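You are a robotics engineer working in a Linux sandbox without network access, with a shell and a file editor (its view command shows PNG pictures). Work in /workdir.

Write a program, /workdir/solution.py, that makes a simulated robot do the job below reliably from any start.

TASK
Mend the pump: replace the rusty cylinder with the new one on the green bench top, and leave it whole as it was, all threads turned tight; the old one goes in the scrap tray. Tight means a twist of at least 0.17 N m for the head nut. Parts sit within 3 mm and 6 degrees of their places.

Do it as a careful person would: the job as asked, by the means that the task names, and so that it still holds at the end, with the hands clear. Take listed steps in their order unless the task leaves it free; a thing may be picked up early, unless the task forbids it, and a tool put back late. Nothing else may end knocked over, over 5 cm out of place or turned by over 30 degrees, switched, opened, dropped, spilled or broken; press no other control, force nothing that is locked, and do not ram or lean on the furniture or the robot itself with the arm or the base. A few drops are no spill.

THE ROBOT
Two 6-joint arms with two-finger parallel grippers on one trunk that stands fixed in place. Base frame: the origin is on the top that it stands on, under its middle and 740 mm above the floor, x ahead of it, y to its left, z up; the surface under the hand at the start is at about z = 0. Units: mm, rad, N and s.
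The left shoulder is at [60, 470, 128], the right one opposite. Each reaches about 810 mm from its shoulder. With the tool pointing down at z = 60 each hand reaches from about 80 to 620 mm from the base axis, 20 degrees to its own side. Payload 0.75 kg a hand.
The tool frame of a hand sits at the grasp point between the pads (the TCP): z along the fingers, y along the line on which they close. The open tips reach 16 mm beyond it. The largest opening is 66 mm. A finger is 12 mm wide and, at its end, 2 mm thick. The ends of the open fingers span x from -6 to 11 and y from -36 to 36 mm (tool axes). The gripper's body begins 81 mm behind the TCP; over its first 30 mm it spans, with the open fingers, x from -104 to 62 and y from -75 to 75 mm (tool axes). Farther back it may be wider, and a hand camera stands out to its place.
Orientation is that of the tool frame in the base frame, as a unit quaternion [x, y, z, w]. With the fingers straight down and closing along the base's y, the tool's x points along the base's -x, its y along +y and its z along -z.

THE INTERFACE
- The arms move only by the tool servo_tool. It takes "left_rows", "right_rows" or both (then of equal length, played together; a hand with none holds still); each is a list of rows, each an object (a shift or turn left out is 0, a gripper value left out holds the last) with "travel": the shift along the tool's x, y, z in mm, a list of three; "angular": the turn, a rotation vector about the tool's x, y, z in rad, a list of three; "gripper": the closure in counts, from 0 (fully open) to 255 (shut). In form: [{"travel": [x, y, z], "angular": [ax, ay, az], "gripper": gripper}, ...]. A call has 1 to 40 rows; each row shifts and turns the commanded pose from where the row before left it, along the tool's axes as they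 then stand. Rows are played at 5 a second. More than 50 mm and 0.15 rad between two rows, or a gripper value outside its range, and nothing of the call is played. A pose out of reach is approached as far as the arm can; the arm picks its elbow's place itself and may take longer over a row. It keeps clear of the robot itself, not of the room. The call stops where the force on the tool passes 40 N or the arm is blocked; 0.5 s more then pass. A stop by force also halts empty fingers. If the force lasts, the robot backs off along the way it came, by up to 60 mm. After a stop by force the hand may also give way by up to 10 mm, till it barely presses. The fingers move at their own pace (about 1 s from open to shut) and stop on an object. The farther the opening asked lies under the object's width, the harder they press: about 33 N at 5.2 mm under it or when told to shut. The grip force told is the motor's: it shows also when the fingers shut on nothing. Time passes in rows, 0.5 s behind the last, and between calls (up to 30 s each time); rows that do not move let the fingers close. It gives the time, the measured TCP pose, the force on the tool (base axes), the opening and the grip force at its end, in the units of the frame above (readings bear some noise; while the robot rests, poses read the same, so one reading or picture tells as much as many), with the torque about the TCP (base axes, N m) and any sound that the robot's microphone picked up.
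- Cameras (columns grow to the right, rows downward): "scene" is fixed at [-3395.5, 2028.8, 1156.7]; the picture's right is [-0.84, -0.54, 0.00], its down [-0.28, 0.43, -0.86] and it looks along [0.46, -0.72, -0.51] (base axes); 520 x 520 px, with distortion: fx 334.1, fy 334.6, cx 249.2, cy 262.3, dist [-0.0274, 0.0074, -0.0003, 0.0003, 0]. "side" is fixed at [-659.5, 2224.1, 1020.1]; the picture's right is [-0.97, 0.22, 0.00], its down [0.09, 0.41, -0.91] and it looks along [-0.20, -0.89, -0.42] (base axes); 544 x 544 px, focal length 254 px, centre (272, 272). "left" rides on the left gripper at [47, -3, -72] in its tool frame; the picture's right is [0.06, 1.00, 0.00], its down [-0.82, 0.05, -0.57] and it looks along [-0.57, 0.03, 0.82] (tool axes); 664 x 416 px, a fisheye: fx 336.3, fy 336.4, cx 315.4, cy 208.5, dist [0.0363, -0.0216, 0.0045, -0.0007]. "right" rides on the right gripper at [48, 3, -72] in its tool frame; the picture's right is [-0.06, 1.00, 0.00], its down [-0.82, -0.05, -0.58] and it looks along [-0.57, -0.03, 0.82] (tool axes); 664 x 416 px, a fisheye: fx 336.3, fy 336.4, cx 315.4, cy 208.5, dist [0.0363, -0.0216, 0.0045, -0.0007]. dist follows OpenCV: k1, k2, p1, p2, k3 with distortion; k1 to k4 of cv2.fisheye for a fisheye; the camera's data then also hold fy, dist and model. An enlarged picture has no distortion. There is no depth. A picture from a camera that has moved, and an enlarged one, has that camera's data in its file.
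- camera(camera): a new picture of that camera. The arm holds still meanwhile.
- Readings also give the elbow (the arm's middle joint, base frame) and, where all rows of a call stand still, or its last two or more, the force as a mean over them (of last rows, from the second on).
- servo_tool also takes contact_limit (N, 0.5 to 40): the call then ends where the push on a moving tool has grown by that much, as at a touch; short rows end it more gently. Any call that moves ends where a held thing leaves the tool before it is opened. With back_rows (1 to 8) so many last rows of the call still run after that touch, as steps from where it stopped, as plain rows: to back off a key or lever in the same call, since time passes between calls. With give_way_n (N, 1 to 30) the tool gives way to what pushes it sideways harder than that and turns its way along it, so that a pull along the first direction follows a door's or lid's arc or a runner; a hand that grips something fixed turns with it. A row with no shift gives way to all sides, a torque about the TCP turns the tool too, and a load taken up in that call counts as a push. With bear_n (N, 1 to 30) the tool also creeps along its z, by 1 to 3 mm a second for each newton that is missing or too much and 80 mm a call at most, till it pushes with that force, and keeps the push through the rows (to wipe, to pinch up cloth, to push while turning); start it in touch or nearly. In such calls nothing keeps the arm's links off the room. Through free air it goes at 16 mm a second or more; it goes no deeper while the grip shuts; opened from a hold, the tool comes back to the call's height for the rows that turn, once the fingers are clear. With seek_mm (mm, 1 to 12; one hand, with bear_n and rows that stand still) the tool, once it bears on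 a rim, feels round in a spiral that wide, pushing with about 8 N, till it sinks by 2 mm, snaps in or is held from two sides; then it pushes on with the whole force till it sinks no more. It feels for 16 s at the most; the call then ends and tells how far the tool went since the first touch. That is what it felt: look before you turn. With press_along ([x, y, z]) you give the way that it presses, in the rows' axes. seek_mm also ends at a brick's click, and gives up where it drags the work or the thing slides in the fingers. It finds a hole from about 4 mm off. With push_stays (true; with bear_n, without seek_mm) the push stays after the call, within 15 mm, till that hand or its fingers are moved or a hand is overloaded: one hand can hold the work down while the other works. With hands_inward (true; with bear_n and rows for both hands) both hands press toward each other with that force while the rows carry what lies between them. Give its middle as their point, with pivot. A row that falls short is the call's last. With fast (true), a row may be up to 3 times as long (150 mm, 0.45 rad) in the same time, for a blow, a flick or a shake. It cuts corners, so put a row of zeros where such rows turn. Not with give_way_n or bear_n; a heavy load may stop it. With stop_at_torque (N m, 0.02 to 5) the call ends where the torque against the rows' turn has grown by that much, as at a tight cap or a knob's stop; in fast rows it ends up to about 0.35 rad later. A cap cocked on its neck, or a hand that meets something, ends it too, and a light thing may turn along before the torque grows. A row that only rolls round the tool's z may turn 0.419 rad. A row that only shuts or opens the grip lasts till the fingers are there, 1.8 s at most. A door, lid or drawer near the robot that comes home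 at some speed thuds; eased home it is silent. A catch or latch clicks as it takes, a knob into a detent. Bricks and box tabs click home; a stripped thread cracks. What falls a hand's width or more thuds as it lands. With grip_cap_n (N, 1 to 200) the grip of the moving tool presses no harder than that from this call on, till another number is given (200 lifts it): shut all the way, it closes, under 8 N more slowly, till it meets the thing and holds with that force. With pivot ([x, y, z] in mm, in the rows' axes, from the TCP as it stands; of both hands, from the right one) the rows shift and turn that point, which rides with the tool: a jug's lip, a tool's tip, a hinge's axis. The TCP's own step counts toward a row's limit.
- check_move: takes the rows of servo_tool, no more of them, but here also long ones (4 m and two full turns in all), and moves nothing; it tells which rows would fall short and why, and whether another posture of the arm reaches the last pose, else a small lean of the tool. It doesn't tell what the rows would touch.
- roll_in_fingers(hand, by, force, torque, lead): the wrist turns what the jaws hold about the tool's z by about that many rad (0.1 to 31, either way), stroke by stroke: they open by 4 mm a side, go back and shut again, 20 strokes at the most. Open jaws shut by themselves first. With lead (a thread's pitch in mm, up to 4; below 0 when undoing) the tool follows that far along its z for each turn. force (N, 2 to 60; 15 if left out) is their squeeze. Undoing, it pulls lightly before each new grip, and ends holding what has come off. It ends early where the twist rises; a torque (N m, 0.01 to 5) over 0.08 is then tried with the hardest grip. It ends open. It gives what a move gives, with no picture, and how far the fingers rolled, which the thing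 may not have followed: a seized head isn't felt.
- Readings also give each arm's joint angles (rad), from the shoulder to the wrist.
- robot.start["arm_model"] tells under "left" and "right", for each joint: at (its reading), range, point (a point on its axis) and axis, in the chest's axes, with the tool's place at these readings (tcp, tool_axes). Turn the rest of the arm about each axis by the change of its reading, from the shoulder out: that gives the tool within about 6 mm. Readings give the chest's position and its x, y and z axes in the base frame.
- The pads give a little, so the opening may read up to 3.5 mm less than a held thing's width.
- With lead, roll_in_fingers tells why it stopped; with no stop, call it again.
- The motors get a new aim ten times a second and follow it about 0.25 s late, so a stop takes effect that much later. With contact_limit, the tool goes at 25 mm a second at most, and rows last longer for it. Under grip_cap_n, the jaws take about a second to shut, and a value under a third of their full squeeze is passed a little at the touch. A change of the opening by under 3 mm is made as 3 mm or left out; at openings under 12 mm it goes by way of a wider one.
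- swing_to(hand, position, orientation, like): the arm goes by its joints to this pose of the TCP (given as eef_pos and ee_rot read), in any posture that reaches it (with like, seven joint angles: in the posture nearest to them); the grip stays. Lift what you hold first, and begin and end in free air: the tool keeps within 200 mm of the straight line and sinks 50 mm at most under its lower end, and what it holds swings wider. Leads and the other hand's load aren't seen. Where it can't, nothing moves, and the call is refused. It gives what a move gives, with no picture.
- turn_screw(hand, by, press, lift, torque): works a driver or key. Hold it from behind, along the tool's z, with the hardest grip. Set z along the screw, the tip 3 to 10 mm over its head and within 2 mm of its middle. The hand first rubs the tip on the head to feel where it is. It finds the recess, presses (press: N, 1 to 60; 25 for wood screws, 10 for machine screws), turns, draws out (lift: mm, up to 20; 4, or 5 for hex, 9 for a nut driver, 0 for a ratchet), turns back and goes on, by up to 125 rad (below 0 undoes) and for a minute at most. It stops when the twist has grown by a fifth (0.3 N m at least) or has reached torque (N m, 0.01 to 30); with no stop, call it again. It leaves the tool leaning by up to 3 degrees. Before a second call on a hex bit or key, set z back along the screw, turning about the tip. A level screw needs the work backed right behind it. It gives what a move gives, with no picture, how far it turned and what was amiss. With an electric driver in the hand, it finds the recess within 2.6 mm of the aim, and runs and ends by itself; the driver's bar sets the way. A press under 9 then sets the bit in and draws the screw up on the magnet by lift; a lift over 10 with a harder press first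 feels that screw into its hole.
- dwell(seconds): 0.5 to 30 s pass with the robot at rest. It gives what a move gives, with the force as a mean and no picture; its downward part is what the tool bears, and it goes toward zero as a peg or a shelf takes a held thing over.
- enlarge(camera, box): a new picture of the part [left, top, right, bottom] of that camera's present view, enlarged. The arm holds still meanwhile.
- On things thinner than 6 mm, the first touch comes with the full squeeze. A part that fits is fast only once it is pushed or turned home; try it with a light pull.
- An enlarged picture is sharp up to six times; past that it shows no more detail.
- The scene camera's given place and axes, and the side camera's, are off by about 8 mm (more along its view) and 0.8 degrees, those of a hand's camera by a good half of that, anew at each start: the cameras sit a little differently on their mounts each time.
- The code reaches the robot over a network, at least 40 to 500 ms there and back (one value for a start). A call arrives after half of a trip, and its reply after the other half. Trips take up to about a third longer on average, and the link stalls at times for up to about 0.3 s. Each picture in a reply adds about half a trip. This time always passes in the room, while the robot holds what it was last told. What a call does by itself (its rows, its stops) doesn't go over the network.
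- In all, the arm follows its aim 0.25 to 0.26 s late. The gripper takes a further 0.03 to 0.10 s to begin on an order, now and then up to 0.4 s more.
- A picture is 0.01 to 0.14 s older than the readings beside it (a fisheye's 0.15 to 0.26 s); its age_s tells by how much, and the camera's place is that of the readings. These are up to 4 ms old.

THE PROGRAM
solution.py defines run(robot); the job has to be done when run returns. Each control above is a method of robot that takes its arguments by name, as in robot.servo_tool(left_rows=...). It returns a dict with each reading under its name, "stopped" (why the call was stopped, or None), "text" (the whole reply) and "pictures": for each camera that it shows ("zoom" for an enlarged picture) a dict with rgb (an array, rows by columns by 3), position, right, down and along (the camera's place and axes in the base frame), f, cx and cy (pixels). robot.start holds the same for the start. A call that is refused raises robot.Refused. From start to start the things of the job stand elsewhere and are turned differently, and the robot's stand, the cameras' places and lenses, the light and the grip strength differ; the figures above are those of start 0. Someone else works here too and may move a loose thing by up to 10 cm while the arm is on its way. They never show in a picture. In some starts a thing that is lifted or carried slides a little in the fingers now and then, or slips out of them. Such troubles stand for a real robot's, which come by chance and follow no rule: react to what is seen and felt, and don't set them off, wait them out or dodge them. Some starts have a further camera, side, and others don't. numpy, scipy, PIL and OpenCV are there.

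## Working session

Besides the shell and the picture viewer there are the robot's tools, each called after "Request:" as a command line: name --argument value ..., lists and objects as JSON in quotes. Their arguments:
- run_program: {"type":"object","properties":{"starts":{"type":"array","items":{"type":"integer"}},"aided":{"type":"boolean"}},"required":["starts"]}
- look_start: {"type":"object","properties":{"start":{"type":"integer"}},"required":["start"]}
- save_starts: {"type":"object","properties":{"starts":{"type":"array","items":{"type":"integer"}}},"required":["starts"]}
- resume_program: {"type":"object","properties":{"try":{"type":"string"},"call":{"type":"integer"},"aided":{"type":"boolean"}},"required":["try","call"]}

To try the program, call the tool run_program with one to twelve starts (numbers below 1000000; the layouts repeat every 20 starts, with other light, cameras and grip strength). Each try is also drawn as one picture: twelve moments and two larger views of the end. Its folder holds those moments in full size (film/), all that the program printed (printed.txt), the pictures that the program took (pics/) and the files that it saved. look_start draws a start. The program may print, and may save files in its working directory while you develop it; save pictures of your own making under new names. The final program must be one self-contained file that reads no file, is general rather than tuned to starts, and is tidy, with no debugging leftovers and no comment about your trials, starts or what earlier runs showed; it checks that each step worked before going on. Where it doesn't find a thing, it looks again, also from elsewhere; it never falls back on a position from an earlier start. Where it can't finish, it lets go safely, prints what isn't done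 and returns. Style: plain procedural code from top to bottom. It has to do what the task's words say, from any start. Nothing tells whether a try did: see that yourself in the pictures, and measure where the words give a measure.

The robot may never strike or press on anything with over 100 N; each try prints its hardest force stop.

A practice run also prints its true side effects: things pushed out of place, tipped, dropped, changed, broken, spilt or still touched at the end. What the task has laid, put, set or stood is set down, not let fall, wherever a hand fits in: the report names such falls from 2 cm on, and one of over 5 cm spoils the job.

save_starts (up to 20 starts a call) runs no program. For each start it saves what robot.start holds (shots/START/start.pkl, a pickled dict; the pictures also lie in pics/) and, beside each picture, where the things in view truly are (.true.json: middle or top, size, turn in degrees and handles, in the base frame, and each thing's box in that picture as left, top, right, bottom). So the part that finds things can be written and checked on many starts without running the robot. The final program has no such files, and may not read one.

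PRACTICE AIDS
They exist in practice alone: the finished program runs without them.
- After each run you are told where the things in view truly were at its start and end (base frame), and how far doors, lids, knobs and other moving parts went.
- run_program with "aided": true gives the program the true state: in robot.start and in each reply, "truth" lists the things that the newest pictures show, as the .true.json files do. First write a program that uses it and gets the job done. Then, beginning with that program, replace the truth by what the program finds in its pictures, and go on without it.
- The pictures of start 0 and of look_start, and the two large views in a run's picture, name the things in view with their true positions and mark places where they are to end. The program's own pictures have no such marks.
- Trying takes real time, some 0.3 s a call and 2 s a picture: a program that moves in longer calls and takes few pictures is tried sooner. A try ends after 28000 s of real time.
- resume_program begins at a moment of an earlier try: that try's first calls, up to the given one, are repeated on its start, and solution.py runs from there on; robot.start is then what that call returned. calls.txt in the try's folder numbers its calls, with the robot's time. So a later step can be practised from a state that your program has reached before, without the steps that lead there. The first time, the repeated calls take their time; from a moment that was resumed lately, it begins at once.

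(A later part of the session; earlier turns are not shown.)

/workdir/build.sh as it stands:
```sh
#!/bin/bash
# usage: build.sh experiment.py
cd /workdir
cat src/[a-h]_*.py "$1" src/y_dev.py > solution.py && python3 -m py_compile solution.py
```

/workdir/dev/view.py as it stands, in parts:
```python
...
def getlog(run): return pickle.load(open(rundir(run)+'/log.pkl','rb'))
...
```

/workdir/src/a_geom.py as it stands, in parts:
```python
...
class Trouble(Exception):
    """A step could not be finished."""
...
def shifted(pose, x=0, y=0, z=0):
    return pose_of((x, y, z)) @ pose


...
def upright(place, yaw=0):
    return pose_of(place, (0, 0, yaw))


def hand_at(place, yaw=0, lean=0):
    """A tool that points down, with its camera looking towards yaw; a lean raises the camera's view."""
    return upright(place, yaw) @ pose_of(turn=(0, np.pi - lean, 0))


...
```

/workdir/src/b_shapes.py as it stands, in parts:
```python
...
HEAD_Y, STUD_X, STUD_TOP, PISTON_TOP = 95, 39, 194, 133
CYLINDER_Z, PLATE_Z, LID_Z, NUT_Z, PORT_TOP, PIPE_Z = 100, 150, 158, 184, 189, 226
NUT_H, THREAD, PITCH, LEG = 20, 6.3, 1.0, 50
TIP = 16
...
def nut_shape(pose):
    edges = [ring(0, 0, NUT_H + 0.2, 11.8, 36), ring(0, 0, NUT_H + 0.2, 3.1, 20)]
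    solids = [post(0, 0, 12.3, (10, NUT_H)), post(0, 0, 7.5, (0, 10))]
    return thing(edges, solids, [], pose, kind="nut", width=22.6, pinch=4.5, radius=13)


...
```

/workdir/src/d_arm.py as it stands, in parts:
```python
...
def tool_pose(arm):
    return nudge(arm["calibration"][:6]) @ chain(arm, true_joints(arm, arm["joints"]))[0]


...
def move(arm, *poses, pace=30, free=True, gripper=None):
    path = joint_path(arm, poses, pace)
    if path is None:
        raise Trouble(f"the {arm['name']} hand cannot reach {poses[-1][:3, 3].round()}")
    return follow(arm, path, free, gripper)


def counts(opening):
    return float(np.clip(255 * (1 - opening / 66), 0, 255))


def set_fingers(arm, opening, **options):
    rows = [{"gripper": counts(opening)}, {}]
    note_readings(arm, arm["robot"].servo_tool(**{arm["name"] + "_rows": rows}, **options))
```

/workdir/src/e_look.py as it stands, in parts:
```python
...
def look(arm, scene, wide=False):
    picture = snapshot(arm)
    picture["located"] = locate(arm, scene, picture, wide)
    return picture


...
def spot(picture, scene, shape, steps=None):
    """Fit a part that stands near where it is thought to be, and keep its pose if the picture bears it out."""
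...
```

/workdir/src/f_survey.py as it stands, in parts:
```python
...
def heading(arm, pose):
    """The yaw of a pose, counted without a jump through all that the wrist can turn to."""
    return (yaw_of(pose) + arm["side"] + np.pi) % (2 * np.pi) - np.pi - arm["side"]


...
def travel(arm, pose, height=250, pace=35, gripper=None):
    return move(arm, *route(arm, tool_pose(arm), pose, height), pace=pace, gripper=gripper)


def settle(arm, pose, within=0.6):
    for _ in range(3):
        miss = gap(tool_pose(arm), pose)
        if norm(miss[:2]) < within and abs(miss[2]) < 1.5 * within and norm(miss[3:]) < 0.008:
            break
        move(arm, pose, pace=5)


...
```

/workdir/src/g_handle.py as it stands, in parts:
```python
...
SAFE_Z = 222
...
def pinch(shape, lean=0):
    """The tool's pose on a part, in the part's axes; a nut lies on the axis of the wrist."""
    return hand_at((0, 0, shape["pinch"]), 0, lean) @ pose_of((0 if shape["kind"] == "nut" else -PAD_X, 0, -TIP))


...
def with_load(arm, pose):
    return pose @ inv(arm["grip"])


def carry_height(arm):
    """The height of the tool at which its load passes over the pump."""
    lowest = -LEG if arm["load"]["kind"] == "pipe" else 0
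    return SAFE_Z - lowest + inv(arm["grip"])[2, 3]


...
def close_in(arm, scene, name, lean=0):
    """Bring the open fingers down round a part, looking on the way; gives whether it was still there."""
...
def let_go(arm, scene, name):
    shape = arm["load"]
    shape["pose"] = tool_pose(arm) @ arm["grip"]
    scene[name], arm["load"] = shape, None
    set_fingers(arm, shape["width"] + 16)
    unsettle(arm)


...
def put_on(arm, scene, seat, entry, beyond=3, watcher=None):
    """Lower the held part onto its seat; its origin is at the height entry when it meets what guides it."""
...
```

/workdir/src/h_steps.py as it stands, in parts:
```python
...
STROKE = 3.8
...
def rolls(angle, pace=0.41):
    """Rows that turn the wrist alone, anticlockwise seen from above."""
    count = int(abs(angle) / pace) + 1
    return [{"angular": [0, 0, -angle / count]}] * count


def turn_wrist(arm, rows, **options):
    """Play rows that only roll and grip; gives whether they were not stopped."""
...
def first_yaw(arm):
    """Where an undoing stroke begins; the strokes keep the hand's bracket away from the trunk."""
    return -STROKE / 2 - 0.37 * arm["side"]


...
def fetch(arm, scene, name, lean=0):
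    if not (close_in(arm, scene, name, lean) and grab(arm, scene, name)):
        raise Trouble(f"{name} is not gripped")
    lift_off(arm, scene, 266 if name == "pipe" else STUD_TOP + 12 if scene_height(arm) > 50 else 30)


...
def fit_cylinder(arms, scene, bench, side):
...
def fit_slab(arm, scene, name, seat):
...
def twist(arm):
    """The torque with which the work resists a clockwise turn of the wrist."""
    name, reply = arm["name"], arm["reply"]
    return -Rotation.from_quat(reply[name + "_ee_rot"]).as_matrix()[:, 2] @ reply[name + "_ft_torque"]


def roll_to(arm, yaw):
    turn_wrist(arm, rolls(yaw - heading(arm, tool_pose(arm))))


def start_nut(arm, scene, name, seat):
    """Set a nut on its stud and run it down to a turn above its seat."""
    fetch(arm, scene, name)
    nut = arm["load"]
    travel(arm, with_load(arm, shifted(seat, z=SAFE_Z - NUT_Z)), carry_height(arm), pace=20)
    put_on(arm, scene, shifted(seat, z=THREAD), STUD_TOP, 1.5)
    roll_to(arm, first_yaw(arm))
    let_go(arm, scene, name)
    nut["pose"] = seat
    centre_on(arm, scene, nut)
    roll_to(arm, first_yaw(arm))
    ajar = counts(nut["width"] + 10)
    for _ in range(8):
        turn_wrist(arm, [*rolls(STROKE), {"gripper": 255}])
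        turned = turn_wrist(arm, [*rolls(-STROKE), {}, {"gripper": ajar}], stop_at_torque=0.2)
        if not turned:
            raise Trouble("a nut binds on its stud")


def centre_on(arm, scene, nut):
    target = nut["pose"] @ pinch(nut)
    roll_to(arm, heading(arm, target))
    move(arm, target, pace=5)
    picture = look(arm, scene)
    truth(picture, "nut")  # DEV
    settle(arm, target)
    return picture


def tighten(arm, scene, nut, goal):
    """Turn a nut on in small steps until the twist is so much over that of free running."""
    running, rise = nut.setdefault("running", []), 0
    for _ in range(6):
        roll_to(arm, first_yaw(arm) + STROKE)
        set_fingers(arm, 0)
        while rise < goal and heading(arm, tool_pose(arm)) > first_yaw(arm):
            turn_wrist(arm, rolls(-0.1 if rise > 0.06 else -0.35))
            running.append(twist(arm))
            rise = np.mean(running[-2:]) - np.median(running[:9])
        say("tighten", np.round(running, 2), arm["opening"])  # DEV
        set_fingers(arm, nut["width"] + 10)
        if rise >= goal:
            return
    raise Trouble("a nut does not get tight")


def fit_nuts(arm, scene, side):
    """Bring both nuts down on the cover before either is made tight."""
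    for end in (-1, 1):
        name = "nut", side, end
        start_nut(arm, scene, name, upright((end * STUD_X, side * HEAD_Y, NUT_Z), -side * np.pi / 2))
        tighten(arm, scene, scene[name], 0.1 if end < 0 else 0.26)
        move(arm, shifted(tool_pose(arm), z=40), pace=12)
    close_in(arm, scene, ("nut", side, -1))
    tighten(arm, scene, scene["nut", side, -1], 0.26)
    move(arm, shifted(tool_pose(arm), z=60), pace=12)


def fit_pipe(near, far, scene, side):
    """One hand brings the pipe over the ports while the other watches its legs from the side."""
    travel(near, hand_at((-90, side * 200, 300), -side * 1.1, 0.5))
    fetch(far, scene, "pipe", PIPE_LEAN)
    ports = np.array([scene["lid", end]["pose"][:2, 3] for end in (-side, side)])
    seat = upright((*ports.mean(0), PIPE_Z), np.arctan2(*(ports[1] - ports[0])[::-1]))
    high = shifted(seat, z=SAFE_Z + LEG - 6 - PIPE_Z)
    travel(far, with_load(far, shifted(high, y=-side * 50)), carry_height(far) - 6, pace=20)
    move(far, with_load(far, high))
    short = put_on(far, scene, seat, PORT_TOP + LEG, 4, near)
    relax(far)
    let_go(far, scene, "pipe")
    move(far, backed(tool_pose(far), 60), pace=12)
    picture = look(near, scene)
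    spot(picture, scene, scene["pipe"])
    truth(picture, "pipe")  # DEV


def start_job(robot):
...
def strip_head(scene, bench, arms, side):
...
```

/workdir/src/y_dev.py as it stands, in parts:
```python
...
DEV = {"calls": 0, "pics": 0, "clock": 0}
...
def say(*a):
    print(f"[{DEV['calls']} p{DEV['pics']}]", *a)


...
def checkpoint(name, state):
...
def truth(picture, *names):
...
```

```bash
cd /workdir && cat > dev/drift.py <<'EOF'
from view import *
run,a,b=sys.argv[1],int(sys.argv[2]),int(sys.argv[3]); hand=sys.argv[4] if len(sys.argv)>4 else 'left'
p0=None
for d in getlog(run):
    if d['kind']=='call' and a<=d['call']<=b and d['name']!='camera':
        r=d['reply'];p=np.array(r[hand+'_eef_pos']);p0=p if p0 is None else p0
        R=S.Rotation.from_quat(r[hand+'_ee_rot']).as_matrix()
        print(d['call'],(p-p0).round(1),'j6',r[hand+'_joint angles'][6],'open',r[hand+'_grip_width'],'F',r[hand+'_ft_force'],'tw',round(-R[:,2]@r[hand+'_ft_torque'],2),r['clock'])
EOF
cd dev; python3 drift.py 016 23 58; echo; python3 drift.py 016 86 108
```

```text
23 [0. 0. 0.] j6 -0.065 open 22.9 F [0.1, -5.9, 0.7] tw 0.02 626.2
24 [ 0.   0.  -0.1] j6 -0.747 open 22.9 F [-0.2, -3.4, -3.0] tw 0.02 627.2
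25 [ 0.   0.2 -0.1] j6 -0.759 open 38.9 F [0.1, -3.1, -0.4] tw 0.01 628.5
26 [ 0.   0.4 -0.4] j6 -0.072 open 38.9 F [0.3, -2.9, 1.6] tw -0.02 629.5
27 [-0.2  0.3 -2.7] j6 -0.065 open 38.9 F [0.8, -2.7, 1.4] tw -0.01 630.9
29 [-0.1 -0.5 -4.9] j6 -0.065 open 38.9 F [-0.4, -4.1, 2.9] tw 0.03 632.6
30 [ 0.2 -0.4 -4.8] j6 -0.066 open 38.9 F [0.9, -2.9, 1.1] tw -0.01 634.1
31 [ 0.2 -0.4 -4.7] j6 -0.066 open 38.9 F [1.0, -3.1, -0.6] tw 0.01 635.5
32 [ 0.4 -0.1 -4.7] j6 -0.747 open 38.9 F [-0.2, -2.9, -0.3] tw 0.03 636.5
33 [ 0.   0.7 -4.5] j6 3.032 open 20.7 F [1.3, -1.9, 1.1] tw -0.03 640.2
34 [ 0.   0.5 -5. ] j6 -0.761 open 32.9 F [-1.0, 0.4, -1.9] tw -0.01 643.4
35 [ 0.   0.8 -4.7] j6 3.037 open 21.1 F [0.2, -1.7, 0.7] tw -0.03 646.9
36 [-0.4 -0.1 -5.2] j6 -0.757 open 32.9 F [-0.6, -0.4, -1.6] tw -0.0 650.1
37 [ 0.   0.7 -5.2] j6 3.039 open 21.1 F [-0.2, -0.5, -0.5] tw -0.03 653.7
38 [-0.3  1.2 -5.6] j6 -0.757 open 32.9 F [0.1, 0.1, -3.1] tw 0.02 657.0
39 [ 0.   0.9 -5.4] j6 3.037 open 21.1 F [-0.2, -2.3, 0.4] tw -0.04 660.4
40 [ 0.3  0.4 -5.7] j6 -0.756 open 32.2 F [0.5, 1.7, -2.7] tw 0.01 663.6
41 [-0.1  0.5 -5.3] j6 3.033 open 21.1 F [-0.4, -4.8, 3.6] tw -0.06 667.1
42 [-0.4  0.8 -5.9] j6 -0.756 open 32.2 F [-1.2, 0.0, -2.2] tw 0.04 670.3
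43 [ 0.1  1.6 -5.7] j6 3.033 open 21.5 F [0.2, -1.3, -0.6] tw -0.01 673.7
44 [-0.3  1.5 -6.2] j6 -0.756 open 32.2 F [0.0, 2.9, -3.7] tw 0.01 677.0
45 [ 0.   0.6 -6.4] j6 3.037 open 21.5 F [1.0, -5.6, 1.3] tw -0.05 680.4
46 [-0.2  0.3 -7. ] j6 -0.754 open 32.2 F [-0.6, -0.8, -2.5] tw 0.03 683.6
47 [ 0.   0.9 -6.9] j6 3.03 open 21.5 F [1.0, -4.0, 0.5] tw -0.09 687.1
48 [-0.5  0.3 -7.6] j6 -0.757 open 32.2 F [-0.3, -2.8, -2.6] tw 0.04 690.3
49 [-0.5  1.4 -6.9] j6 3.018 open 32.2 F [0.3, -4.3, 0.1] tw 0.0 692.9
50 [-0.1  1.3 -7.5] j6 3.026 open 21.5 F [-0.6, -0.6, -1.6] tw -0.04 694.2
51 [ 0.3  1.2 -7.6] j6 2.7 open 21.5 F [0.1, 0.2, -0.2] tw 0.11 695.0
52 [ 0.8  1.  -7.7] j6 2.351 open 21.5 F [-0.3, -2.0, 0.3] tw 0.15 695.9
53 [ 1.1  0.6 -7.8] j6 2.009 open 21.5 F [0.8, -1.1, -2.1] tw 0.19 696.7
54 [ 1.2  0.3 -7.7] j6 1.655 open 21.5 F [1.1, -0.1, -8.4] tw 0.14 697.5
55 [ 1.2 -0.1 -7.7] j6 1.306 open 21.5 F [1.3, -5.3, -5.3] tw 0.12 698.4
56 [ 1.2 -0.6 -7.8] j6 0.955 open 21.5 F [1.4, -5.9, -3.3] tw 0.16 699.2
57 [ 0.9 -0.9 -7.8] j6 0.613 open 21.5 F [0.4, -8.4, -1.3] tw 0.31 700.0
58 [ 0.8 -1.  -7.8] j6 0.503 open 21.5 F [-0.5, -4.8, -5.4] tw 0.34 701.0

86 [0. 0. 0.] j6 -0.279 open 38.9 F [0.8, -1.7, -0.3] tw -0.0 742.9
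87 [-0.5  0.   0.1] j6 -0.283 open 38.9 F [-1.3, 3.7, -4.2] tw 0.04 744.4
88 [-0.7 -0.2  0.2] j6 -0.967 open 38.9 F [0.1, -2.2, 0.1] tw 0.03 745.4
89 [-0.1  0.1  0.2] j6 2.822 open 21.1 F [1.7, -3.3, 0.4] tw -0.02 749.1
90 [-0.2 -0.5 -0.4] j6 -0.967 open 32.9 F [0.8, -1.2, -0.9] tw 0.03 752.3
91 [-0.2  0.2 -0.3] j6 2.817 open 21.1 F [0.0, 0.4, 0.3] tw 0.01 755.9
92 [-0.1 -0.5 -0.8] j6 -0.97 open 32.9 F [0.0, -0.8, -2.2] tw 0.05 759.1
93 [-0.2  0.  -0.6] j6 2.817 open 21.1 F [-0.2, -2.2, -0.6] tw 0.02 762.6
94 [-0.8  0.  -0.9] j6 -0.97 open 32.2 F [-0.7, 0.9, -2.5] tw 0.05 765.8
95 [ 0.   0.7 -0.6] j6 2.82 open 21.5 F [-1.1, 4.5, -4.3] tw 0.01 769.2
96 [-1.  -0.5 -1.2] j6 -0.97 open 32.2 F [-0.3, 0.8, -1.6] tw 0.01 772.5
97 [-0.2  0.4 -1.3] j6 2.82 open 21.5 F [0.5, 1.2, -1.4] tw 0.02 775.9
98 [-0.7  0.1 -1.8] j6 -0.974 open 32.2 F [-1.0, -0.1, -2.0] tw 0.04 779.2
99 [-0.3  0.  -1.8] j6 2.822 open 21.5 F [1.9, -2.3, 0.6] tw -0.02 782.6
100 [-0.7 -0.9 -2.5] j6 -0.974 open 32.2 F [0.4, -3.9, -1.4] tw 0.05 785.8
101 [-0.2  0.3 -2.4] j6 2.815 open 21.5 F [1.1, -3.6, -0.2] tw -0.03 789.3
102 [-0.9 -0.3 -3.1] j6 -0.976 open 32.2 F [1.1, -2.3, -1.4] tw 0.04 792.6
103 [-0.3  0.6 -1.8] j6 2.817 open 22.9 F [0.8, 0.0, 0.0] tw -0.02 796.2
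104 [-0.7 -1.3 -2. ] j6 -0.974 open 32.9 F [-0.1, -2.0, -0.9] tw 0.03 799.5
105 [-1.2 -0.8 -1.6] j6 2.806 open 32.9 F [0.6, -1.6, -1.5] tw 0.01 802.1
106 [ 0.  -0.1 -1.8] j6 2.815 open 22.9 F [1.2, 0.3, -0.3] tw -0.02 803.4
107 [ 0.1 -0.2 -1.8] j6 2.484 open 22.9 F [1.6, -2.7, -1.4] tw 0.07 804.3
108 [ 0.2 -0.2 -1.8] j6 2.133 open 22.9 F [2.1, -5.0, 0.1] tw 0.03 805.1
```

```bash
cd /workdir && python3 - <<'EOF'
p='src/b_shapes.py'; s=open(p).read()
s=s.replace("100, 150, 158, 184, 189, 226","100, 150, 158, 184, 189, 224").replace("20, 6.3, 1.0, 50","20, 6.3, 1.0, 48").replace("pinch=4.5","pinch=5")
open(p,'w').write(s)
p='src/h_steps.py'; s=open(p).read()
a=s.index('def start_nut'); b=s.index('def fit_pipe')
s=s[:a]+'''def centre_on(arm, scene, nut):
    """Set the open fingers round a nut on its stud."""
    target = nut["pose"] @ pinch(nut)
    roll_to(arm, heading(arm, target))
    move(arm, target, pace=5)
    picture = look(arm, scene)
    spot(picture, scene, {**nut})  # DEV
    truth(picture, "nut")  # DEV
    settle(arm, target)


def start_nut(arm, scene, name, seat):
    """Set a nut on its stud and run it down to about a turn above its seat."""
    fetch(arm, scene, name)
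    nut = arm["load"]
    travel(arm, with_load(arm, shifted(seat, z=SAFE_Z - NUT_Z)), carry_height(arm), pace=20)
    put_on(arm, scene, shifted(seat, z=THREAD), STUD_TOP, 1)
    roll_to(arm, first_yaw(arm))
    let_go(arm, scene, name)
    ajar = counts(nut["width"] + 10)
    for stroke in range(10):
        if stroke % 3 == 0:
            nut["pose"] = shifted(seat, z=THREAD - PITCH * (stroke + 0.5) * STROKE / (2 * np.pi))
            centre_on(arm, scene, nut)
        if stroke < 9:
            turn_wrist(arm, [*rolls(first_yaw(arm) + STROKE - heading(arm, tool_pose(arm))), {"gripper": 255}])
            if not turn_wrist(arm, [*rolls(-STROKE), {}, {"gripper": ajar}], stop_at_torque=0.2):
                raise Trouble("a nut binds on its stud")
    nut["pose"] = seat


def tighten(arm, scene, nut, goal):
    """Turn a nut on in small steps until the twist is so much over that of free running."""
    running, rise = nut.setdefault("running", []), 0
    for _ in range(5):
        roll_to(arm, first_yaw(arm) + STROKE)
        set_fingers(arm, 0)
        while rise < goal and heading(arm, tool_pose(arm)) > first_yaw(arm):
            turn_wrist(arm, rolls(-0.1 if rise > 0.07 else -0.3))
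            running.append(twist(arm))
            rise = np.mean(running[-2:]) - min(np.median(running[:9]), 0.1)
        say("tighten", np.round(running, 2), arm["opening"])  # DEV
        set_fingers(arm, nut["width"] + 10)
        if rise >= goal:
            return
    raise Trouble("a nut does not get tight")


def fit_nuts(arm, scene, side):
    """Bring both nuts down on the cover before either is made tight."""
    for end in (-1, 1):
        name = "nut", side, end
        start_nut(arm, scene, name, upright((end * STUD_X, side * HEAD_Y, NUT_Z), -side * np.pi / 2))
        tighten(arm, scene, scene[name], 0.08 if end < 0 else 0.24)
        move(arm, shifted(tool_pose(arm), z=40), pace=12)
    close_in(arm, scene, ("nut", side, -1))
    tighten(arm, scene, scene["nut", side, -1], 0.24)
    move(arm, shifted(tool_pose(arm), z=60), pace=12)


'''+s[b:]
s=s.replace("hand_at((-90, side * 200, 300), -side * 1.1, 0.5))","hand_at((-90, side * 200, 300), -side * 1.15, 0.55), gripper=0)")
open(p,'w').write(s)
EOF
cat > dev/full.py <<'EOF'
def main(robot):
    state = scene, bench, arms, side = start_job(robot)
    checkpoint("survey", state)
    strip_head(*state)
    checkpoint("bare", state)
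    fit_cylinder(arms, scene, bench, side)
    checkpoint("cyl", state)
    for kind, z in (("plate", PLATE_Z), ("lid", LID_Z)):
        fit_slab(arms[0], scene, (kind, side), upright((0, side * HEAD_Y, z)))
        scene[kind, side]["fixed"] = True
    checkpoint("lid", state)
    fit_nuts(arms[0], scene, side)
    checkpoint("nuts", state)
    fit_pipe(*arms, scene, side)
    say("DONE")
EOF
./build.sh dev/full.py
```

```text
(no output)
```

Request:
run_program --starts '[22,23,24,25]' --aided true

```text
start 22: the program ran to its end; ended at 905 s after 504 calls; force stops 0; side effects: none; picture: runs/017_start22/film.png
truly, at the start (base frame, mm): cylinder middle [114.0, -326.0, 25.0], turned -97.0 degrees; valve plate middle [175.0, 25.0, 154.0], turned -90.0 degrees; head gasket middle [175.0, 25.0, 160.0], turned -90.0 degrees; head cover middle [175.0, 25.0, 176.0], turned -90.0 degrees; cylinder middle [175.0, -165.0, 125.0], turned -90.0 degrees; head gasket middle [175.0, -165.0, 160.0], turned -90.0 degrees; head cover middle [175.0, -165.0, 175.0], turned -90.0 degrees; copper pipe middle [175.0, -70.0, 203.0], turned -90.0 degrees; head nut middle [136.0, 25.0, 194.0], turned -90.0 degrees; head nut middle [214.0, 25.0, 194.0], turned -90.0 degrees; head nut middle [136.0, -165.0, 194.0], turned -90.0 degrees; head nut middle [214.0, -165.0, 194.0], turned -90.0 degrees; rusty cylinder middle [175.0, 25.0, 125.0], turned -90.0 degrees; pump scrap top [139.0, 223.0, 4.0], turned -111.0 degrees; leaflet middle [369.0, -326.0, 133.0], turned -96.0 degrees; chip shield middle [200.0, 640.0, 29.0], turned 0.0 degrees
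truly, at the end (base frame, mm): cylinder middle [174.0, 25.0, 125.0], turned -142.0 degrees; valve plate middle [175.0, 26.0, 154.0], turned -90.0 degrees; head gasket middle [176.0, 25.0, 160.0], turned -90.0 degrees; head cover middle [176.0, 24.0, 175.0], turned -90.0 degrees; cylinder middle [175.0, -165.0, 125.0], turned -90.0 degrees; valve plate middle [175.0, -165.0, 154.0], turned -90.0 degrees; head gasket middle [175.0, -165.0, 160.0], turned -90.0 degrees; head cover middle [175.0, -165.0, 175.0], turned -90.0 degrees; copper pipe middle [175.0, -71.0, 203.0], turned -90.0 degrees; head nut middle [136.0, 25.0, 194.0], turned 30.0 degrees; head nut middle [214.0, 25.0, 194.0], turned -45.0 degrees; head nut middle [136.0, -165.0, 194.0], turned -90.0 degrees; head nut middle [214.0, -165.0, 194.0], turned -90.0 degrees; rusty cylinder middle [134.0, 217.0, 29.0], turned 144.0 degrees; pump scrap top [139.0, 223.0, 4.0], turned -111.0 degrees; scrap tray middle [139.0, 223.0, 13.0], turned -111.0 degrees
.1 -0.4 -1.4] [ 0.  0. -0.] at [ 40.1  94.6 186.8]
[394 p87]    truth head nut [-39  95 194] 30/0; head nut [ 39  95 198] 164/0
[403 p88]    spot left 0.79 44 nut [ 1.2 -0.6 -1.6] [-0.  0.  0.] at [ 40.2  94.4 184.7]
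[403 p88]    truth head nut [-39  95 194] 30/0; head nut [ 39  95 197] -108/0
[415 p89]    spot left 0.68 38 nut [ 1.  -0.2 -0.7] [-0.  0. -0.] at [ 40.   94.8 183.8]
[415 p89]    truth head nut [-39  95 194] 30/0; head nut [ 39  95 195] -20/0
[433 p89] tighten [0.05 0.05 0.04 0.07 0.03 0.08 0.06 0.03 0.07 0.05 0.07 0.04 0.1 ] 22.8
[456 p89] tighten [0.05 0.05 0.04 0.07 0.03 0.08 0.06 0.03 0.07 0.05 0.07 0.04 0.1  0.08 0.05 0.11 0.14 0.14 0.14 0.09 0.21 0.19 0.16 0.14 0.19 0.17 0.19 0.17 0.19 0.26 0.25 0.3  0.32] 22.8
[460 p90]    spot left 0.88 49 nut [ 0.3 -0.4 -1.1] [ 0. -0.  0.] at [-38.7  94.6 182.9]
[462 p91]    spot left 0.70 39 nut [-0.1  0.1  0.2] [ 0. -0. -0.] at [-38.7  94.7 183.1]
[465 p91] close in ('nut', 1, -1) [0.1 0.7 1.1] [-0.1  0.1  0.1]
[470 p91] tighten [ 0.08  0.01  0.05  0.03  0.01  0.07  0.05  0.06  0.02  0.05  0.06 -0.    0.09  0.12  0.11  0.14  0.15  0.05  0.47  0.4 ] 23.6
[472 p91] CHECKPOINT nuts
[475 p92]    spot right 0.89 75 pipe [-1.6  0.  -0. ] [-0.1  0.  -0.1] at [  1.8 -94.2 208.9]
[477 p93]    spot right 0.93 79 pipe [ 4.4 -0.   0.2] [-0.1  0.   0. ] at [  6.2 -94.2 209.2]
[481 p93] close in pipe [-0.5  0.  -0.1] [ 0.1 -0.1 -0. ]
[482 p93] grab pipe 8.7 [ 0.3 -0.1 -0. ] [-0.   0.  -0.1]
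[485 p94]    grip right 0.88 70 pipe [ 0.3 -0.1 -0.1] [0.1 0.9 0.2] at [  6.2 -94.2 264.5] 1.0
[485 p94]    truth copper pipe [  1 -95 244] -180/0
[490 p96]    grip left 0.79 101 pipe [ 5.6  0.3 -2.3] [ 0.7 -1.1  0.1] at [ -0.1  -7.4 258.7] 1.1
[490 p96]    truth copper pipe [  0  -6 237] -90/1
[493 p98]    grip left 0.73 91 pipe [ 0.2 -0.2  0.9] [ 0.2  0.3 -0. ] at [  0.2  -1.  239.5] 0.5
[493 p98]    truth copper pipe [  0   0 218] -90/1
[496 p98]   above [ 1.   0.9 -0.5] [ 0.1 -0.1  0.2]
[497 p98]    press [1.  0.4 0.7] [ 0.1 -0.3 -0. ] F [0.8 1.8 3.7] slack [ 0 -1  7  4 -3  0] open 8.7
[499 p100]    grip left 0.89 98 pipe [ 0.8 -0.1 -0.3] [0.  0.2 0.1] at [  1.3  -0.2 235.2] 0.2
[499 p100]    truth copper pipe [  1   2 214] -90/1
[500 p100]    press [ 0.9 -2.7  5.1] [ 0.9 -0.5 -0.3] F [-1.  -8.9  4.3] slack [ 2 20  3  3 -5 -3] open 8.7
[500 p100] seated pipe 5.0
[504 p101]    spot left 0.73 95 pipe [-4.7  8.2 -1.7] [-0.1 -0.   1.2] at [ -2.9   5.1 227.9]
[504 p101]    truth copper pipe [  0  -1 203] -90/0
[504 p101] DONE

start 23: the program ran to its end; ended at 68 s after 41 calls; force stops 0; side effects: none; picture: runs/017_start23/film.png
truly, at the start (base frame, mm): cylinder middle [187.0, -297.0, 25.0], turned -50.0 degrees; valve plate middle [125.0, 75.0, 154.0], turned -90.0 degrees; head gasket middle [125.0, 75.0, 160.0], turned -90.0 degrees; head cover middle [125.0, 75.0, 176.0], turned -90.0 degrees; cylinder middle [125.0, -115.0, 125.0], turned -90.0 degrees; valve plate middle [125.0, -115.0, 154.0], turned -90.0 degrees; head gasket middle [125.0, -115.0, 160.0], turned -90.0 degrees; head cover middle [125.0, -115.0, 175.0], turned -90.0 degrees; copper pipe middle [125.0, -20.0, 203.0], turned -90.0 degrees; head nut middle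 [86.0, 75.0, 194.0], turned -90.0 degrees; head nut middle [164.0, 75.0, 194.0], turned -90.0 degrees; head nut middle [86.0, -115.0, 194.0], turned -90.0 degrees; head nut middle [164.0, -115.0, 194.0], turned -90.0 degrees; rusty cylinder middle [125.0, 75.0, 125.0], turned -90.0 degrees; pump scrap top [46.0, 237.0, 4.0], turned -54.0 degrees; leaflet middle [343.0, -218.0, 133.0], turned -91.0 degrees
truly, at the end (base frame, mm): cylinder middle [187.0, -297.0, 25.0], turned -50.0 degrees; valve plate middle [125.0, 75.0, 154.0], turned -90.0 degrees; head gasket middle [125.0, 75.0, 160.0], turned -90.0 degrees; head cover middle [125.0, 75.0, 176.0], turned -90.0 degrees; cylinder middle [125.0, -115.0, 125.0], turned -90.0 degrees; valve plate middle [125.0, -115.0, 154.0], turned -90.0 degrees; head gasket middle [125.0, -115.0, 160.0], turned -90.0 degrees; head cover middle [125.0, -115.0, 175.0], turned -90.0 degrees; copper pipe middle [125.0, -20.0, 203.0], turned -90.0 degrees; head nut middle [86.0, 75.0, 194.0], turned -90.0 degrees; head nut middle [164.0, 75.0, 194.0], turned -90.0 degrees; head nut middle [86.0, -115.0, 194.0], turned -90.0 degrees; head nut middle [164.0, -115.0, 194.0], turned -90.0 degrees; rusty cylinder middle [125.0, 75.0, 125.0], turned -90.0 degrees; pump scrap top [46.0, 237.0, 4.0], turned -54.0 degrees; leaflet middle [343.0, -218.0, 133.0], turned -91.0 degrees
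[4 p1]    find pump left 0.82 595
[18 p8]    find pump right 0.77 481
[30 p14] origin [125 -20   0] [135.06 -18.69]
[30 p14] rust {-1: np.float64(-0.0024330900243309003), 1: np.float64(0.2)}
[30 p14] tray [-84. 251.] [114. 129.] 38
[30 p14]    seen right 0.77 91 cylinder [  61.5 -277.2    5. ]
[30 p14]    truth cylinder [  62 -277   25] -50/0; rusty cylinder [  0  95 125] -90/0
[30 p14] CHECKPOINT survey
[39 p16] close in pipe [ 0.3  0.1 -1.8] [-0.2  0.1  0. ]
[40 p16] grab pipe 6.5 [0.1 0.4 0.1] [ 0.1 -0.  -0. ]
Traceback (most recent call last):
  File "solution.py", line 1438, in run
    main(Spy(robot))
    ~~~~^^^^^^^^^^^^
  File "solution.py", line 1333, in main
    strip_head(*state)
    ~~~~~~~~~~^^^^^^^^
  File "solution.py", line 1313, in strip_head
    park_pipe(far, scene, side)
    ~~~~~~~~~^^^^^^^^^^^^^^^^^^
  File "solution.py", line 1081, in park_pipe
    raise Trouble("the pipe is not gripped")
<run_path>.Trouble: the pipe is not gripped

start 24: the program ran to its end; ended at 1073 s after 483 calls; force stops 0; side effects: none; picture: runs/017_start24/film.png
truly, at the start (base frame, mm): cylinder middle [164.0, -298.0, 25.0], turned 40.0 degrees; valve plate middle [125.0, 75.0, 154.0], turned -90.0 degrees; head gasket middle [125.0, 75.0, 160.0], turned -90.0 degrees; head cover middle [125.0, 75.0, 176.0], turned -90.0 degrees; cylinder middle [125.0, -115.0, 125.0], turned -90.0 degrees; valve plate middle [125.0, -115.0, 154.0], turned -90.0 degrees; head gasket middle [125.0, -115.0, 160.0], turned -90.0 degrees; head cover middle [125.0, -115.0, 175.0], turned -90.0 degrees; copper pipe middle [125.0, -20.0, 203.0], turned -90.0 degrees; head nut middle [86.0, 75.0, 194.0], turned -90.0 degrees; head nut middle [164.0, 75.0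, 194.0], turned -90.0 degrees; head nut middle [86.0, -115.0, 194.0], turned -90.0 degrees; head nut middle [164.0, -115.0, 194.0], turned -90.0 degrees; rusty cylinder middle [125.0, 75.0, 125.0], turned -90.0 degrees; pump scrap top [111.0, 282.0, 4.0], turned -121.0 degrees; leaflet middle [322.0, -326.0, 133.0], turned -91.0 degrees
truly, at the end (base frame, mm): cylinder middle [125.0, 75.0, 125.0], turned 104.0 degrees; valve plate middle [125.0, 75.0, 154.0], turned -90.0 degrees; head gasket middle [125.0, 74.0, 160.0], turned -90.0 degrees; head cover middle [125.0, 74.0, 175.0], turned -90.0 degrees; cylinder middle [125.0, -115.0, 125.0], turned -90.0 degrees; valve plate middle [125.0, -115.0, 154.0], turned -90.0 degrees; head gasket middle [125.0, -115.0, 160.0], turned -90.0 degrees; head cover middle [125.0, -115.0, 175.0], turned -90.0 degrees; copper pipe middle [124.0, -116.0, 189.0], turned 180.0 degrees; head nut middle [86.0, 75.0, 194.0], turned 3.0 degrees; head nut middle [164.0, 75.0, 194.0], turned -13.0 degrees; head nut middle [86.0, -115.0, 194.0], turned -90.0 degrees; head nut middle [164.0, -115.0, 194.0], turned -90.0 degrees; rusty cylinder middle [107.0, 276.0, 29.0], turned -147.0 degrees; pump scrap top [111.0, 282.0, 4.0], turned -121.0 degrees; leaflet middle [322.0, -326.0, 133.0], turned -91.0 degrees
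-0.2] [-0.1  0.  -0.1]
[384 p84]    press [ 0.3 -0.6  0.8] [-0.2 -0.1 -0.1] F [ 1.  -4.2  2.8] slack [ 0  1  5  1 -1  1] open 23.1
[385 p85]    grip left 0.71 40 nut [ 0.1 -0.1 -0.2] [-0.  -0.3 -0. ] at [ 39.1  94.6 191.4] 0.4
[385 p85]    truth head nut [-39  95 194] 4/0; head nut [ 38  95 203] 126/1
[386 p85]    press [-0.1  0.3 -0.3] [-0.  -0.  -0.1] F [-0.9 -0.7 -1.5] slack [ 0  2  0  1 -1  2] open 23.1
[386 p85] seated nut -0.3
[391 p86]    spot left 0.86 48 nut [ 1.1 -0.6 -1.7] [ 0.  0. -0.] at [ 40.1  94.4 188.3]
[391 p86]    truth head nut [-39  95 194] 4/0; head nut [ 39  95 200] 83/0
[401 p87]    spot left 0.88 49 nut [ 1.  -0.5 -1.5] [ 0. -0. -0.] at [ 40.   94.5 186.7]
[401 p87]    truth head nut [-39  95 194] 4/0; head nut [ 39  95 198] 160/0
[413 p88]    spot left 0.93 52 nut [ 1.  -0.5 -1.6] [0. 0. 0.] at [ 40.   94.5 184.8]
[413 p88]    truth head nut [-39  95 194] 4/0; head nut [ 39  95 197] -128/0
[422 p89]    spot left 0.73 41 nut [ 1.1  0.1 -0.5] [ 0. -0. -0.] at [ 40.1  95.1 184. ]
[422 p89]    truth head nut [-39  95 194] 4/0; head nut [ 39  95 195] -54/0
[440 p89] tighten [0.01 0.04 0.02 0.01 0.08 0.04 0.05 0.07 0.07 0.08 0.07 0.05 0.06] 23.1
[455 p89] tighten [0.01 0.04 0.02 0.01 0.08 0.04 0.05 0.07 0.07 0.08 0.07 0.05 0.06 0.08 0.1  0.16 0.15 0.16 0.18 0.19 0.26 0.26 0.25 0.31 0.33] 22.8
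[459 p90]    spot left 0.82 46 nut [0.2 0.7 0.3] [-0. -0. -0.] at [-38.8  95.7 184.3]
[461 p91]    spot left 0.86 48 nut [ 0.1 -0.9 -1.5] [ 0. -0.  0.] at [-38.7  94.7 182.8]
[465 p91] close in ('nut', 1, -1) [-1.   0.1  2.2] [-0.1 -0.1 -0.2]
[469 p91] tighten [0.04 0.   0.04 0.06 0.07 0.04 0.03 0.03 0.02 0.07 0.02 0.01 0.03 0.03 0.07 0.08 0.1  0.16 0.38 0.41] 23.4
[471 p91] CHECKPOINT nuts
[474 p92]    spot right 0.88 72 pipe [ 1.7 -0.2 -0.4] [-0.1  0.   0.1] at [  3.  -95.9 208. ]
[476 p93]    spot right 0.79 50 pipe [-2.1  0.1  0.2] [0. 0. 0.] at [  0.9 -95.8 208.2]
[481 p93] close in pipe [ 0.5 -0.8 -1. ] [-0.2  0.  -0. ]
[482 p93] grab pipe 6.6 [0.  0.2 0.3] [ 0.1 -0.  -0. ]
Traceback (most recent call last):
  File "solution.py", line 1438, in run
    main(Spy(robot))
    ~~~~^^^^^^^^^^^^
  File "solution.py", line 1343, in main
    fit_pipe(*arms, scene, side)
    ~~~~~~~~^^^^^^^^^^^^^^^^^^^^
  File "solution.py", line 1274, in fit_pipe
    fetch(far, scene, "pipe", PIPE_LEAN)
    ~~~~~^^^^^^^^^^^^^^^^^^^^^^^^^^^^^^^
  File "solution.py", line 1127, in fetch
    raise Trouble(f"{name} is not gripped")
<run_path>.Trouble: pipe is not gripped

start 25: the program ran to its end; ended at 936 s after 485 calls; force stops 0; side effects: none; picture: runs/017_start25/film.png
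truly, at the start (base frame, mm): cylinder middle [91.0, -277.0, 25.0], turned 2.0 degrees; valve plate middle [125.0, 125.0, 154.0], turned -90.0 degrees; head gasket middle [125.0, 125.0, 160.0], turned -90.0 degrees; head cover middle [125.0, 125.0, 176.0], turned -90.0 degrees; cylinder middle [125.0, -65.0, 125.0], turned -90.0 degrees; valve plate middle [125.0, -65.0, 154.0], turned -90.0 degrees; head gasket middle [125.0, -65.0, 160.0], turned -90.0 degrees; head cover middle [125.0, -65.0, 175.0], turned -90.0 degrees; copper pipe middle [125.0, 30.0, 203.0], turned -90.0 degrees; head nut middle [164.0, 125.0, 194.0], turned -90.0 degrees; head nut middle [86.0, -65.0, 194.0], turned -90.0 degrees; head nut middle [164.0, -65.0, 194.0], turned -90.0 degrees; rusty cylinder middle [125.0, 125.0, 125.0], turned -90.0 degrees; pump scrap top [273.0, 291.0, 4.0], turned -56.0 degrees; scrap tray middle [273.0, 291.0, 13.0], turned -56.0 degrees; leaflet middle [316.0, -221.0, 133.0], turned -86.0 degrees
truly, at the end (base frame, mm): cylinder middle [125.0, 125.0, 125.0], turned 51.0 degrees; valve plate middle [125.0, 125.0, 154.0], turned -90.0 degrees; head gasket middle [125.0, 125.0, 160.0], turned -90.0 degrees; head cover middle [124.0, 125.0, 175.0], turned -90.0 degrees; cylinder middle [125.0, -65.0, 125.0], turned -90.0 degrees; valve plate middle [125.0, -65.0, 154.0], turned -90.0 degrees; head gasket middle [125.0, -65.0, 160.0], turned -90.0 degrees; head cover middle [125.0, -65.0, 175.0], turned -90.0 degrees; copper pipe middle [125.0, 31.0, 203.0], turned -90.0 degrees; head nut middle [86.0, 125.0, 194.0], turned 3.0 degrees; head nut middle [164.0, 125.0, 194.0], turned 20.0 degrees; head nut middle [86.0, -65.0, 194.0], turned -90.0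 degrees; head nut middle [164.0, -65.0, 194.0], turned -90.0 degrees; rusty cylinder middle [268.0, 285.0, 29.0], turned -56.0 degrees; pump scrap top [273.0, 291.0, 4.0], turned -56.0 degrees; leaflet middle [316.0, -221.0, 133.0], turned -86.0 degrees
t [ 39  95 200] 88/0
[391 p87]    spot left 0.84 47 nut [ 0.7 -0.5 -1.3] [ 0. -0. -0.] at [ 39.7  94.5 186.9]
[391 p87]    truth head nut [-39  95 194] 11/0; head nut [ 39  95 198] 161/0
[402 p88]    spot left 0.73 41 nut [ 0.7 -0.2 -0.8] [ 0.  0. -0.] at [ 39.7  94.8 185.5]
[402 p88]    truth head nut [-39  95 194] 11/0; head nut [ 39  95 196] -125/0
[411 p89]    spot left 0.68 38 nut [0.7 0.6 0.3] [-0. -0. -0.] at [ 39.7  95.6 184.9]
[411 p89]    truth head nut [-39  95 194] 11/0; head nut [ 39  95 195] -52/0
[427 p89] tighten [ 0.03  0.02  0.03  0.06  0.   -0.02  0.03  0.06  0.04  0.01  0.07  0.12  0.11] 23.0
[438 p89] tighten [ 0.03  0.02  0.03  0.06  0.   -0.02  0.03  0.06  0.04  0.01  0.07  0.12  0.11  0.09  0.12  0.1   0.1   0.18  0.2   0.27  0.31] 23.0
[442 p90]    spot left 0.79 44 nut [0.3 0.7 1.3] [-0. -0. -0.] at [-38.7  95.7 185.3]
[444 p91]    spot left 0.70 39 nut [-0.1 -0.5 -1.4] [ 0. -0.  0.] at [-38.8  95.1 183.9]
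[447 p91] close in ('nut', 1, -1) [-0.3  0.5 -0.5] [ 0.2  0.  -0. ]
[450 p91] tighten [0.02 0.07 0.01 0.02 0.03 0.06 0.02 0.02 0.06 0.02 0.02 0.02 0.01 0.02 0.05 0.09 0.09 0.16 0.43] 23.0
[452 p91] CHECKPOINT nuts
[455 p92]    spot right 0.80 64 pipe [-0.4 -0.2 -1. ] [-0.2  0.  -0.2] at [  1.4 -95.5 208.2]
[457 p93]    spot right 0.76 58 pipe [ 0.6  0.1 -0.3] [-0.1  0.1  0.1] at [  2.  -95.5 207.9]
[462 p93] close in pipe [-0.1  1.   0.6] [0.1 0.  0.2]
[463 p93] grab pipe 8.6 [-0.  -0.2  0.8] [ 0.1 -0.   0. ]
[466 p94]    grip right 0.72 51 pipe [-0.5 -0.1 -1.4] [ 0.6  1.8 -0.2] at [  3.  -94.4 266.5] 2.1
[466 p94]    truth copper pipe [  0 -95 246] 180/1
[471 p96]    grip left 0.65 83 pipe [ 4.4  0.  -1.4] [ 0.4 -1.4 -0.1] at [ -0.7  -2.8 254.9] 1.5
[471 p96]    truth copper pipe [ -1  -2 233] -90/2
[474 p98]    grip left 0.78 98 pipe [ 0.3 -0.5 -0.4] [ 0.9 -0.1 -0.1] at [ -0.2  -0.4 239.8] 0.9
[474 p98]    truth copper pipe [ -1   1 219] -90/0
[477 p98]   above [-0.3 -0.1 -0.3] [-0.  0. -0.]
[478 p98]    press [0.5 0.3 0.9] [0.2 0.  0. ] F [0.7 4.1 6.3] slack [ 2 -1  7 -2 -4  2] open 8.6
[480 p100]    grip left 0.77 85 pipe [ 0.6 -0.5 -0. ] [-0.7  0.3  0. ] at [  0.8  -0.2 234.8] 0.7
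[480 p100]    truth copper pipe [ -1   2 214] -89/1
[481 p100]    press [ 0.8 -1.   0.3] [ 0.4 -0.   0.1] F [ 0.3 -4.3  1.4] slack [ 2  7  3 -1 -3  4] open 8.6
[481 p100] seated pipe 0.3
[485 p101]    spot left 0.64 78 pipe [-1.6  1.1 -0.2] [-0.2  0.   0. ] at [  0.2   0.1 224. ]
[485 p101]    truth copper pipe [  0   1 203] -90/0
[485 p101] DONE
```

```bash
cd /workdir && cat > dev/odd.py <<'EOF'
"""print the noteworthy lines of runs"""
import sys,glob,re
import numpy as np
for pat in sys.argv[1:]:
  for d in sorted(glob.glob(f'/workdir/runs/{pat}*')):
    print('==',d.split('/')[-1])
    grabs=[]
    for l in open(d+'/printed.txt'):
        l=l.rstrip();w=l.split()
        v=re.findall(r'\[([-\d\. ]+)\]',l);v=[np.array(x.split(),float) for x in v]
        show=False
        if ' grab ' in l: grabs.append(re.sub(r"[(),']",'',l.split(' grab ')[1].split(' [')[0]).split()); continue
        if ' grip ' in l or ' spot ' in l:
            share=float(w[4]);kind=w[6]
            lim=(2.5 if ' grip ' in l else 4)+(4 if kind=='pipe' else 0)
            show=share<(0.5 if kind=='nut' else 0.62) or np.abs(v[0]).max()>lim or np.abs(v[1]).max()>3
        elif ' locate ' in l: show=float(w[4])<0.6 and int(w[5])>60
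        elif 'close in' in l or ' above ' in l: show=np.abs(v[0]).max()>2
        elif 'press' in l or 'truth' in l or 'CHECKPOINT' in l or 'pull' in l or 'origin' in l or 'rust ' in l or 'tighten' in l or 'find pump' in l: show=False
        elif 'seated' in l: show=abs(float(w[-1]))>2
        else: show=True
        if show: print(l[:200])
    print('grabs',' '.join(g[0][:3]+g[-1] for g in grabs))
EOF
python3 dev/odd.py 017
```

```text
== 017_start22
[30 p14] tray [-41. 288.] [127.  99.] 69
[30 p14]    seen right 0.80 96 cylinder [ -61.8 -255.4    2.4]
[176 p44]    grip left 0.58 56 cylinder [0.2 0.4 0.3] [-0.1  0.1  0. ] at [  0.7  93.2 202.2] 0.4
[178 p45]    grip left 0.58 56 cylinder [ 0.2 -0.1 -0.1] [ 0.1  0.2 -0. ] at [-41.  286.9  41.6] 0.6
[185 p46]   option right 0 5 45
[185 p46]   option right 0.2 -1 -165
[185 p46]   option right 0.35 4 -60
[185 p46]   option right 0.5 17 -60
[185 p46]   option right 0.6 9 -45
[191 p48]   ! servo_tool None ["right hand out of reach, approached as far as the arm can: row 5 (row 5: the arm would meet the robot's body; short by 4.0 mm and 0.0 rad)"]
[192 p48]   ! servo_tool None ["right hand out of reach, approached as far as the arm can: row 1 (row 1: the arm would meet the robot's body; short by 5.0 mm and 0.017 rad)"]
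[193 p48]   ! servo_tool None ["right hand out of reach, approached as far as the arm can: row 1 (row 1: the arm would meet the robot's body; short by 5.0 mm and 0.017 rad)"]
[194 p48]   ! servo_tool None ["right hand out of reach, approached as far as the arm can: row 1 (row 1: the arm would meet the robot's body; short by 5.0 mm and 0.017 rad)"]
[195 p48]   ! servo_tool None ["right hand out of reach, approached as far as the arm can: row 1 (row 1: the arm would meet the robot's body; short by 5.0 mm and 0.017 rad)"]
[195 p48] close in new [-0.1 -1.5  6.2] [-0.5 -0.1  0.2]
[500 p100] seated pipe 5.0
[504 p101]    spot left 0.73 95 pipe [-4.7  8.2 -1.7] [-0.1 -0.   1.2] at [ -2.9   5.1 227.9]
[504 p101] DONE
grabs pip8.7 nut23.2 nut23.2 lid57.8 pla55.5 cyl54.7 new54.7 pla55.5 lid57.8 nut22.8 nut23.2 pip8.7
== 017_start23
[30 p14] tray [-84. 251.] [114. 129.] 38
[30 p14]    seen right 0.77 91 cylinder [  61.5 -277.2    5. ]
Traceback (most recent call last):
  File "solution.py", line 1438, in run
    main(Spy(robot))
    ~~~~^^^^^^^^^^^^
  File "solution.py", line 1333, in main
    strip_head(*state)
    ~~~~~~~~~~^^^^^^^^
  File "solution.py", line 1313, in strip_head
    park_pipe(far, scene, side)
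    ~~~~~~~~~^^^^^^^^^^^^^^^^^^
  File "solution.py", line 1081, in park_pipe
    raise Trouble("the pipe is not gripped")
<run_path>.Trouble: the pipe is not gripped
grabs pip6.5
== 017_start24
[30 p14] tray [-19. 298.] [128. 100.] 60
[30 p14]    seen right 0.77 65 cylinder [  39.5 -278.1    2.3]
[182 p44]    grip left 0.57 55 cylinder [ 1.9 -0.  -0.6] [ 0.1  1.7 -0. ] at [ -1.9  96.2 207.9] 1.9
[184 p45]    grip left 0.60 58 cylinder [-0.1 -0.   0. ] [ 0.  0. -0.] at [-17.8 293.   40.3] 0.8
[190 p46]   option right 0.2 -1 60
[190 p46]   option right 0.35 3 15
[190 p46]   option right 0.5 17 -30
[190 p46]   option right 0.6 14 -15
[242 p60]   above [ 1.1  0.1 -2.4] [0.3 0.1 0. ]
[465 p91] close in ('nut', 1, -1) [-1.   0.1  2.2] [-0.1 -0.1 -0.2]
Traceback (most recent call last):
  File "solution.py", line 1438, in run
    main(Spy(robot))
    ~~~~^^^^^^^^^^^^
  File "solution.py", line 1343, in main
    fit_pipe(*arms, scene, side)
    ~~~~~~~~^^^^^^^^^^^^^^^^^^^^
  File "solution.py", line 1274, in fit_pipe
    fetch(far, scene, "pipe", PIPE_LEAN)
    ~~~~~^^^^^^^^^^^^^^^^^^^^^^^^^^^^^^^
  File "solution.py", line 1127, in fetch
    raise Trouble(f"{name} is not gripped")
<run_path>.Trouble: pipe is not gripped
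grabs pip8.7 nut23.1 nut22.8 lid57.9 pla55.5 cyl54.6 new54.3 pla55.5 lid57.9 nut22.8 nut23.1 pip6.6
== 017_start25
[30 p14] tray [143. 255.] [108. 120.] 35
[30 p14]    seen right 0.69 83 cylinder [ -34.4 -306.5    2.6]
[176 p44]    grip left 0.51 49 cylinder [0. 0. 0.] [0. 0. 0.] at [  0.3  95.3 204.3] 0.5
[178 p45]    grip left 0.53 51 cylinder [0. 0. 0.] [0. 0. 0.] at [140.8 253.7  40.2] 1.0
[185 p46]   option right 0.6 34 -15
[211 p54] seated cylinder 2.3
[485 p101] DONE
grabs pip8.6 nut23.0 nut23.0 lid57.8 pla55.6 cyl54.5 new54.5 pla55.6 lid57.8 nut23.0 nut23.0 pip8.6
```

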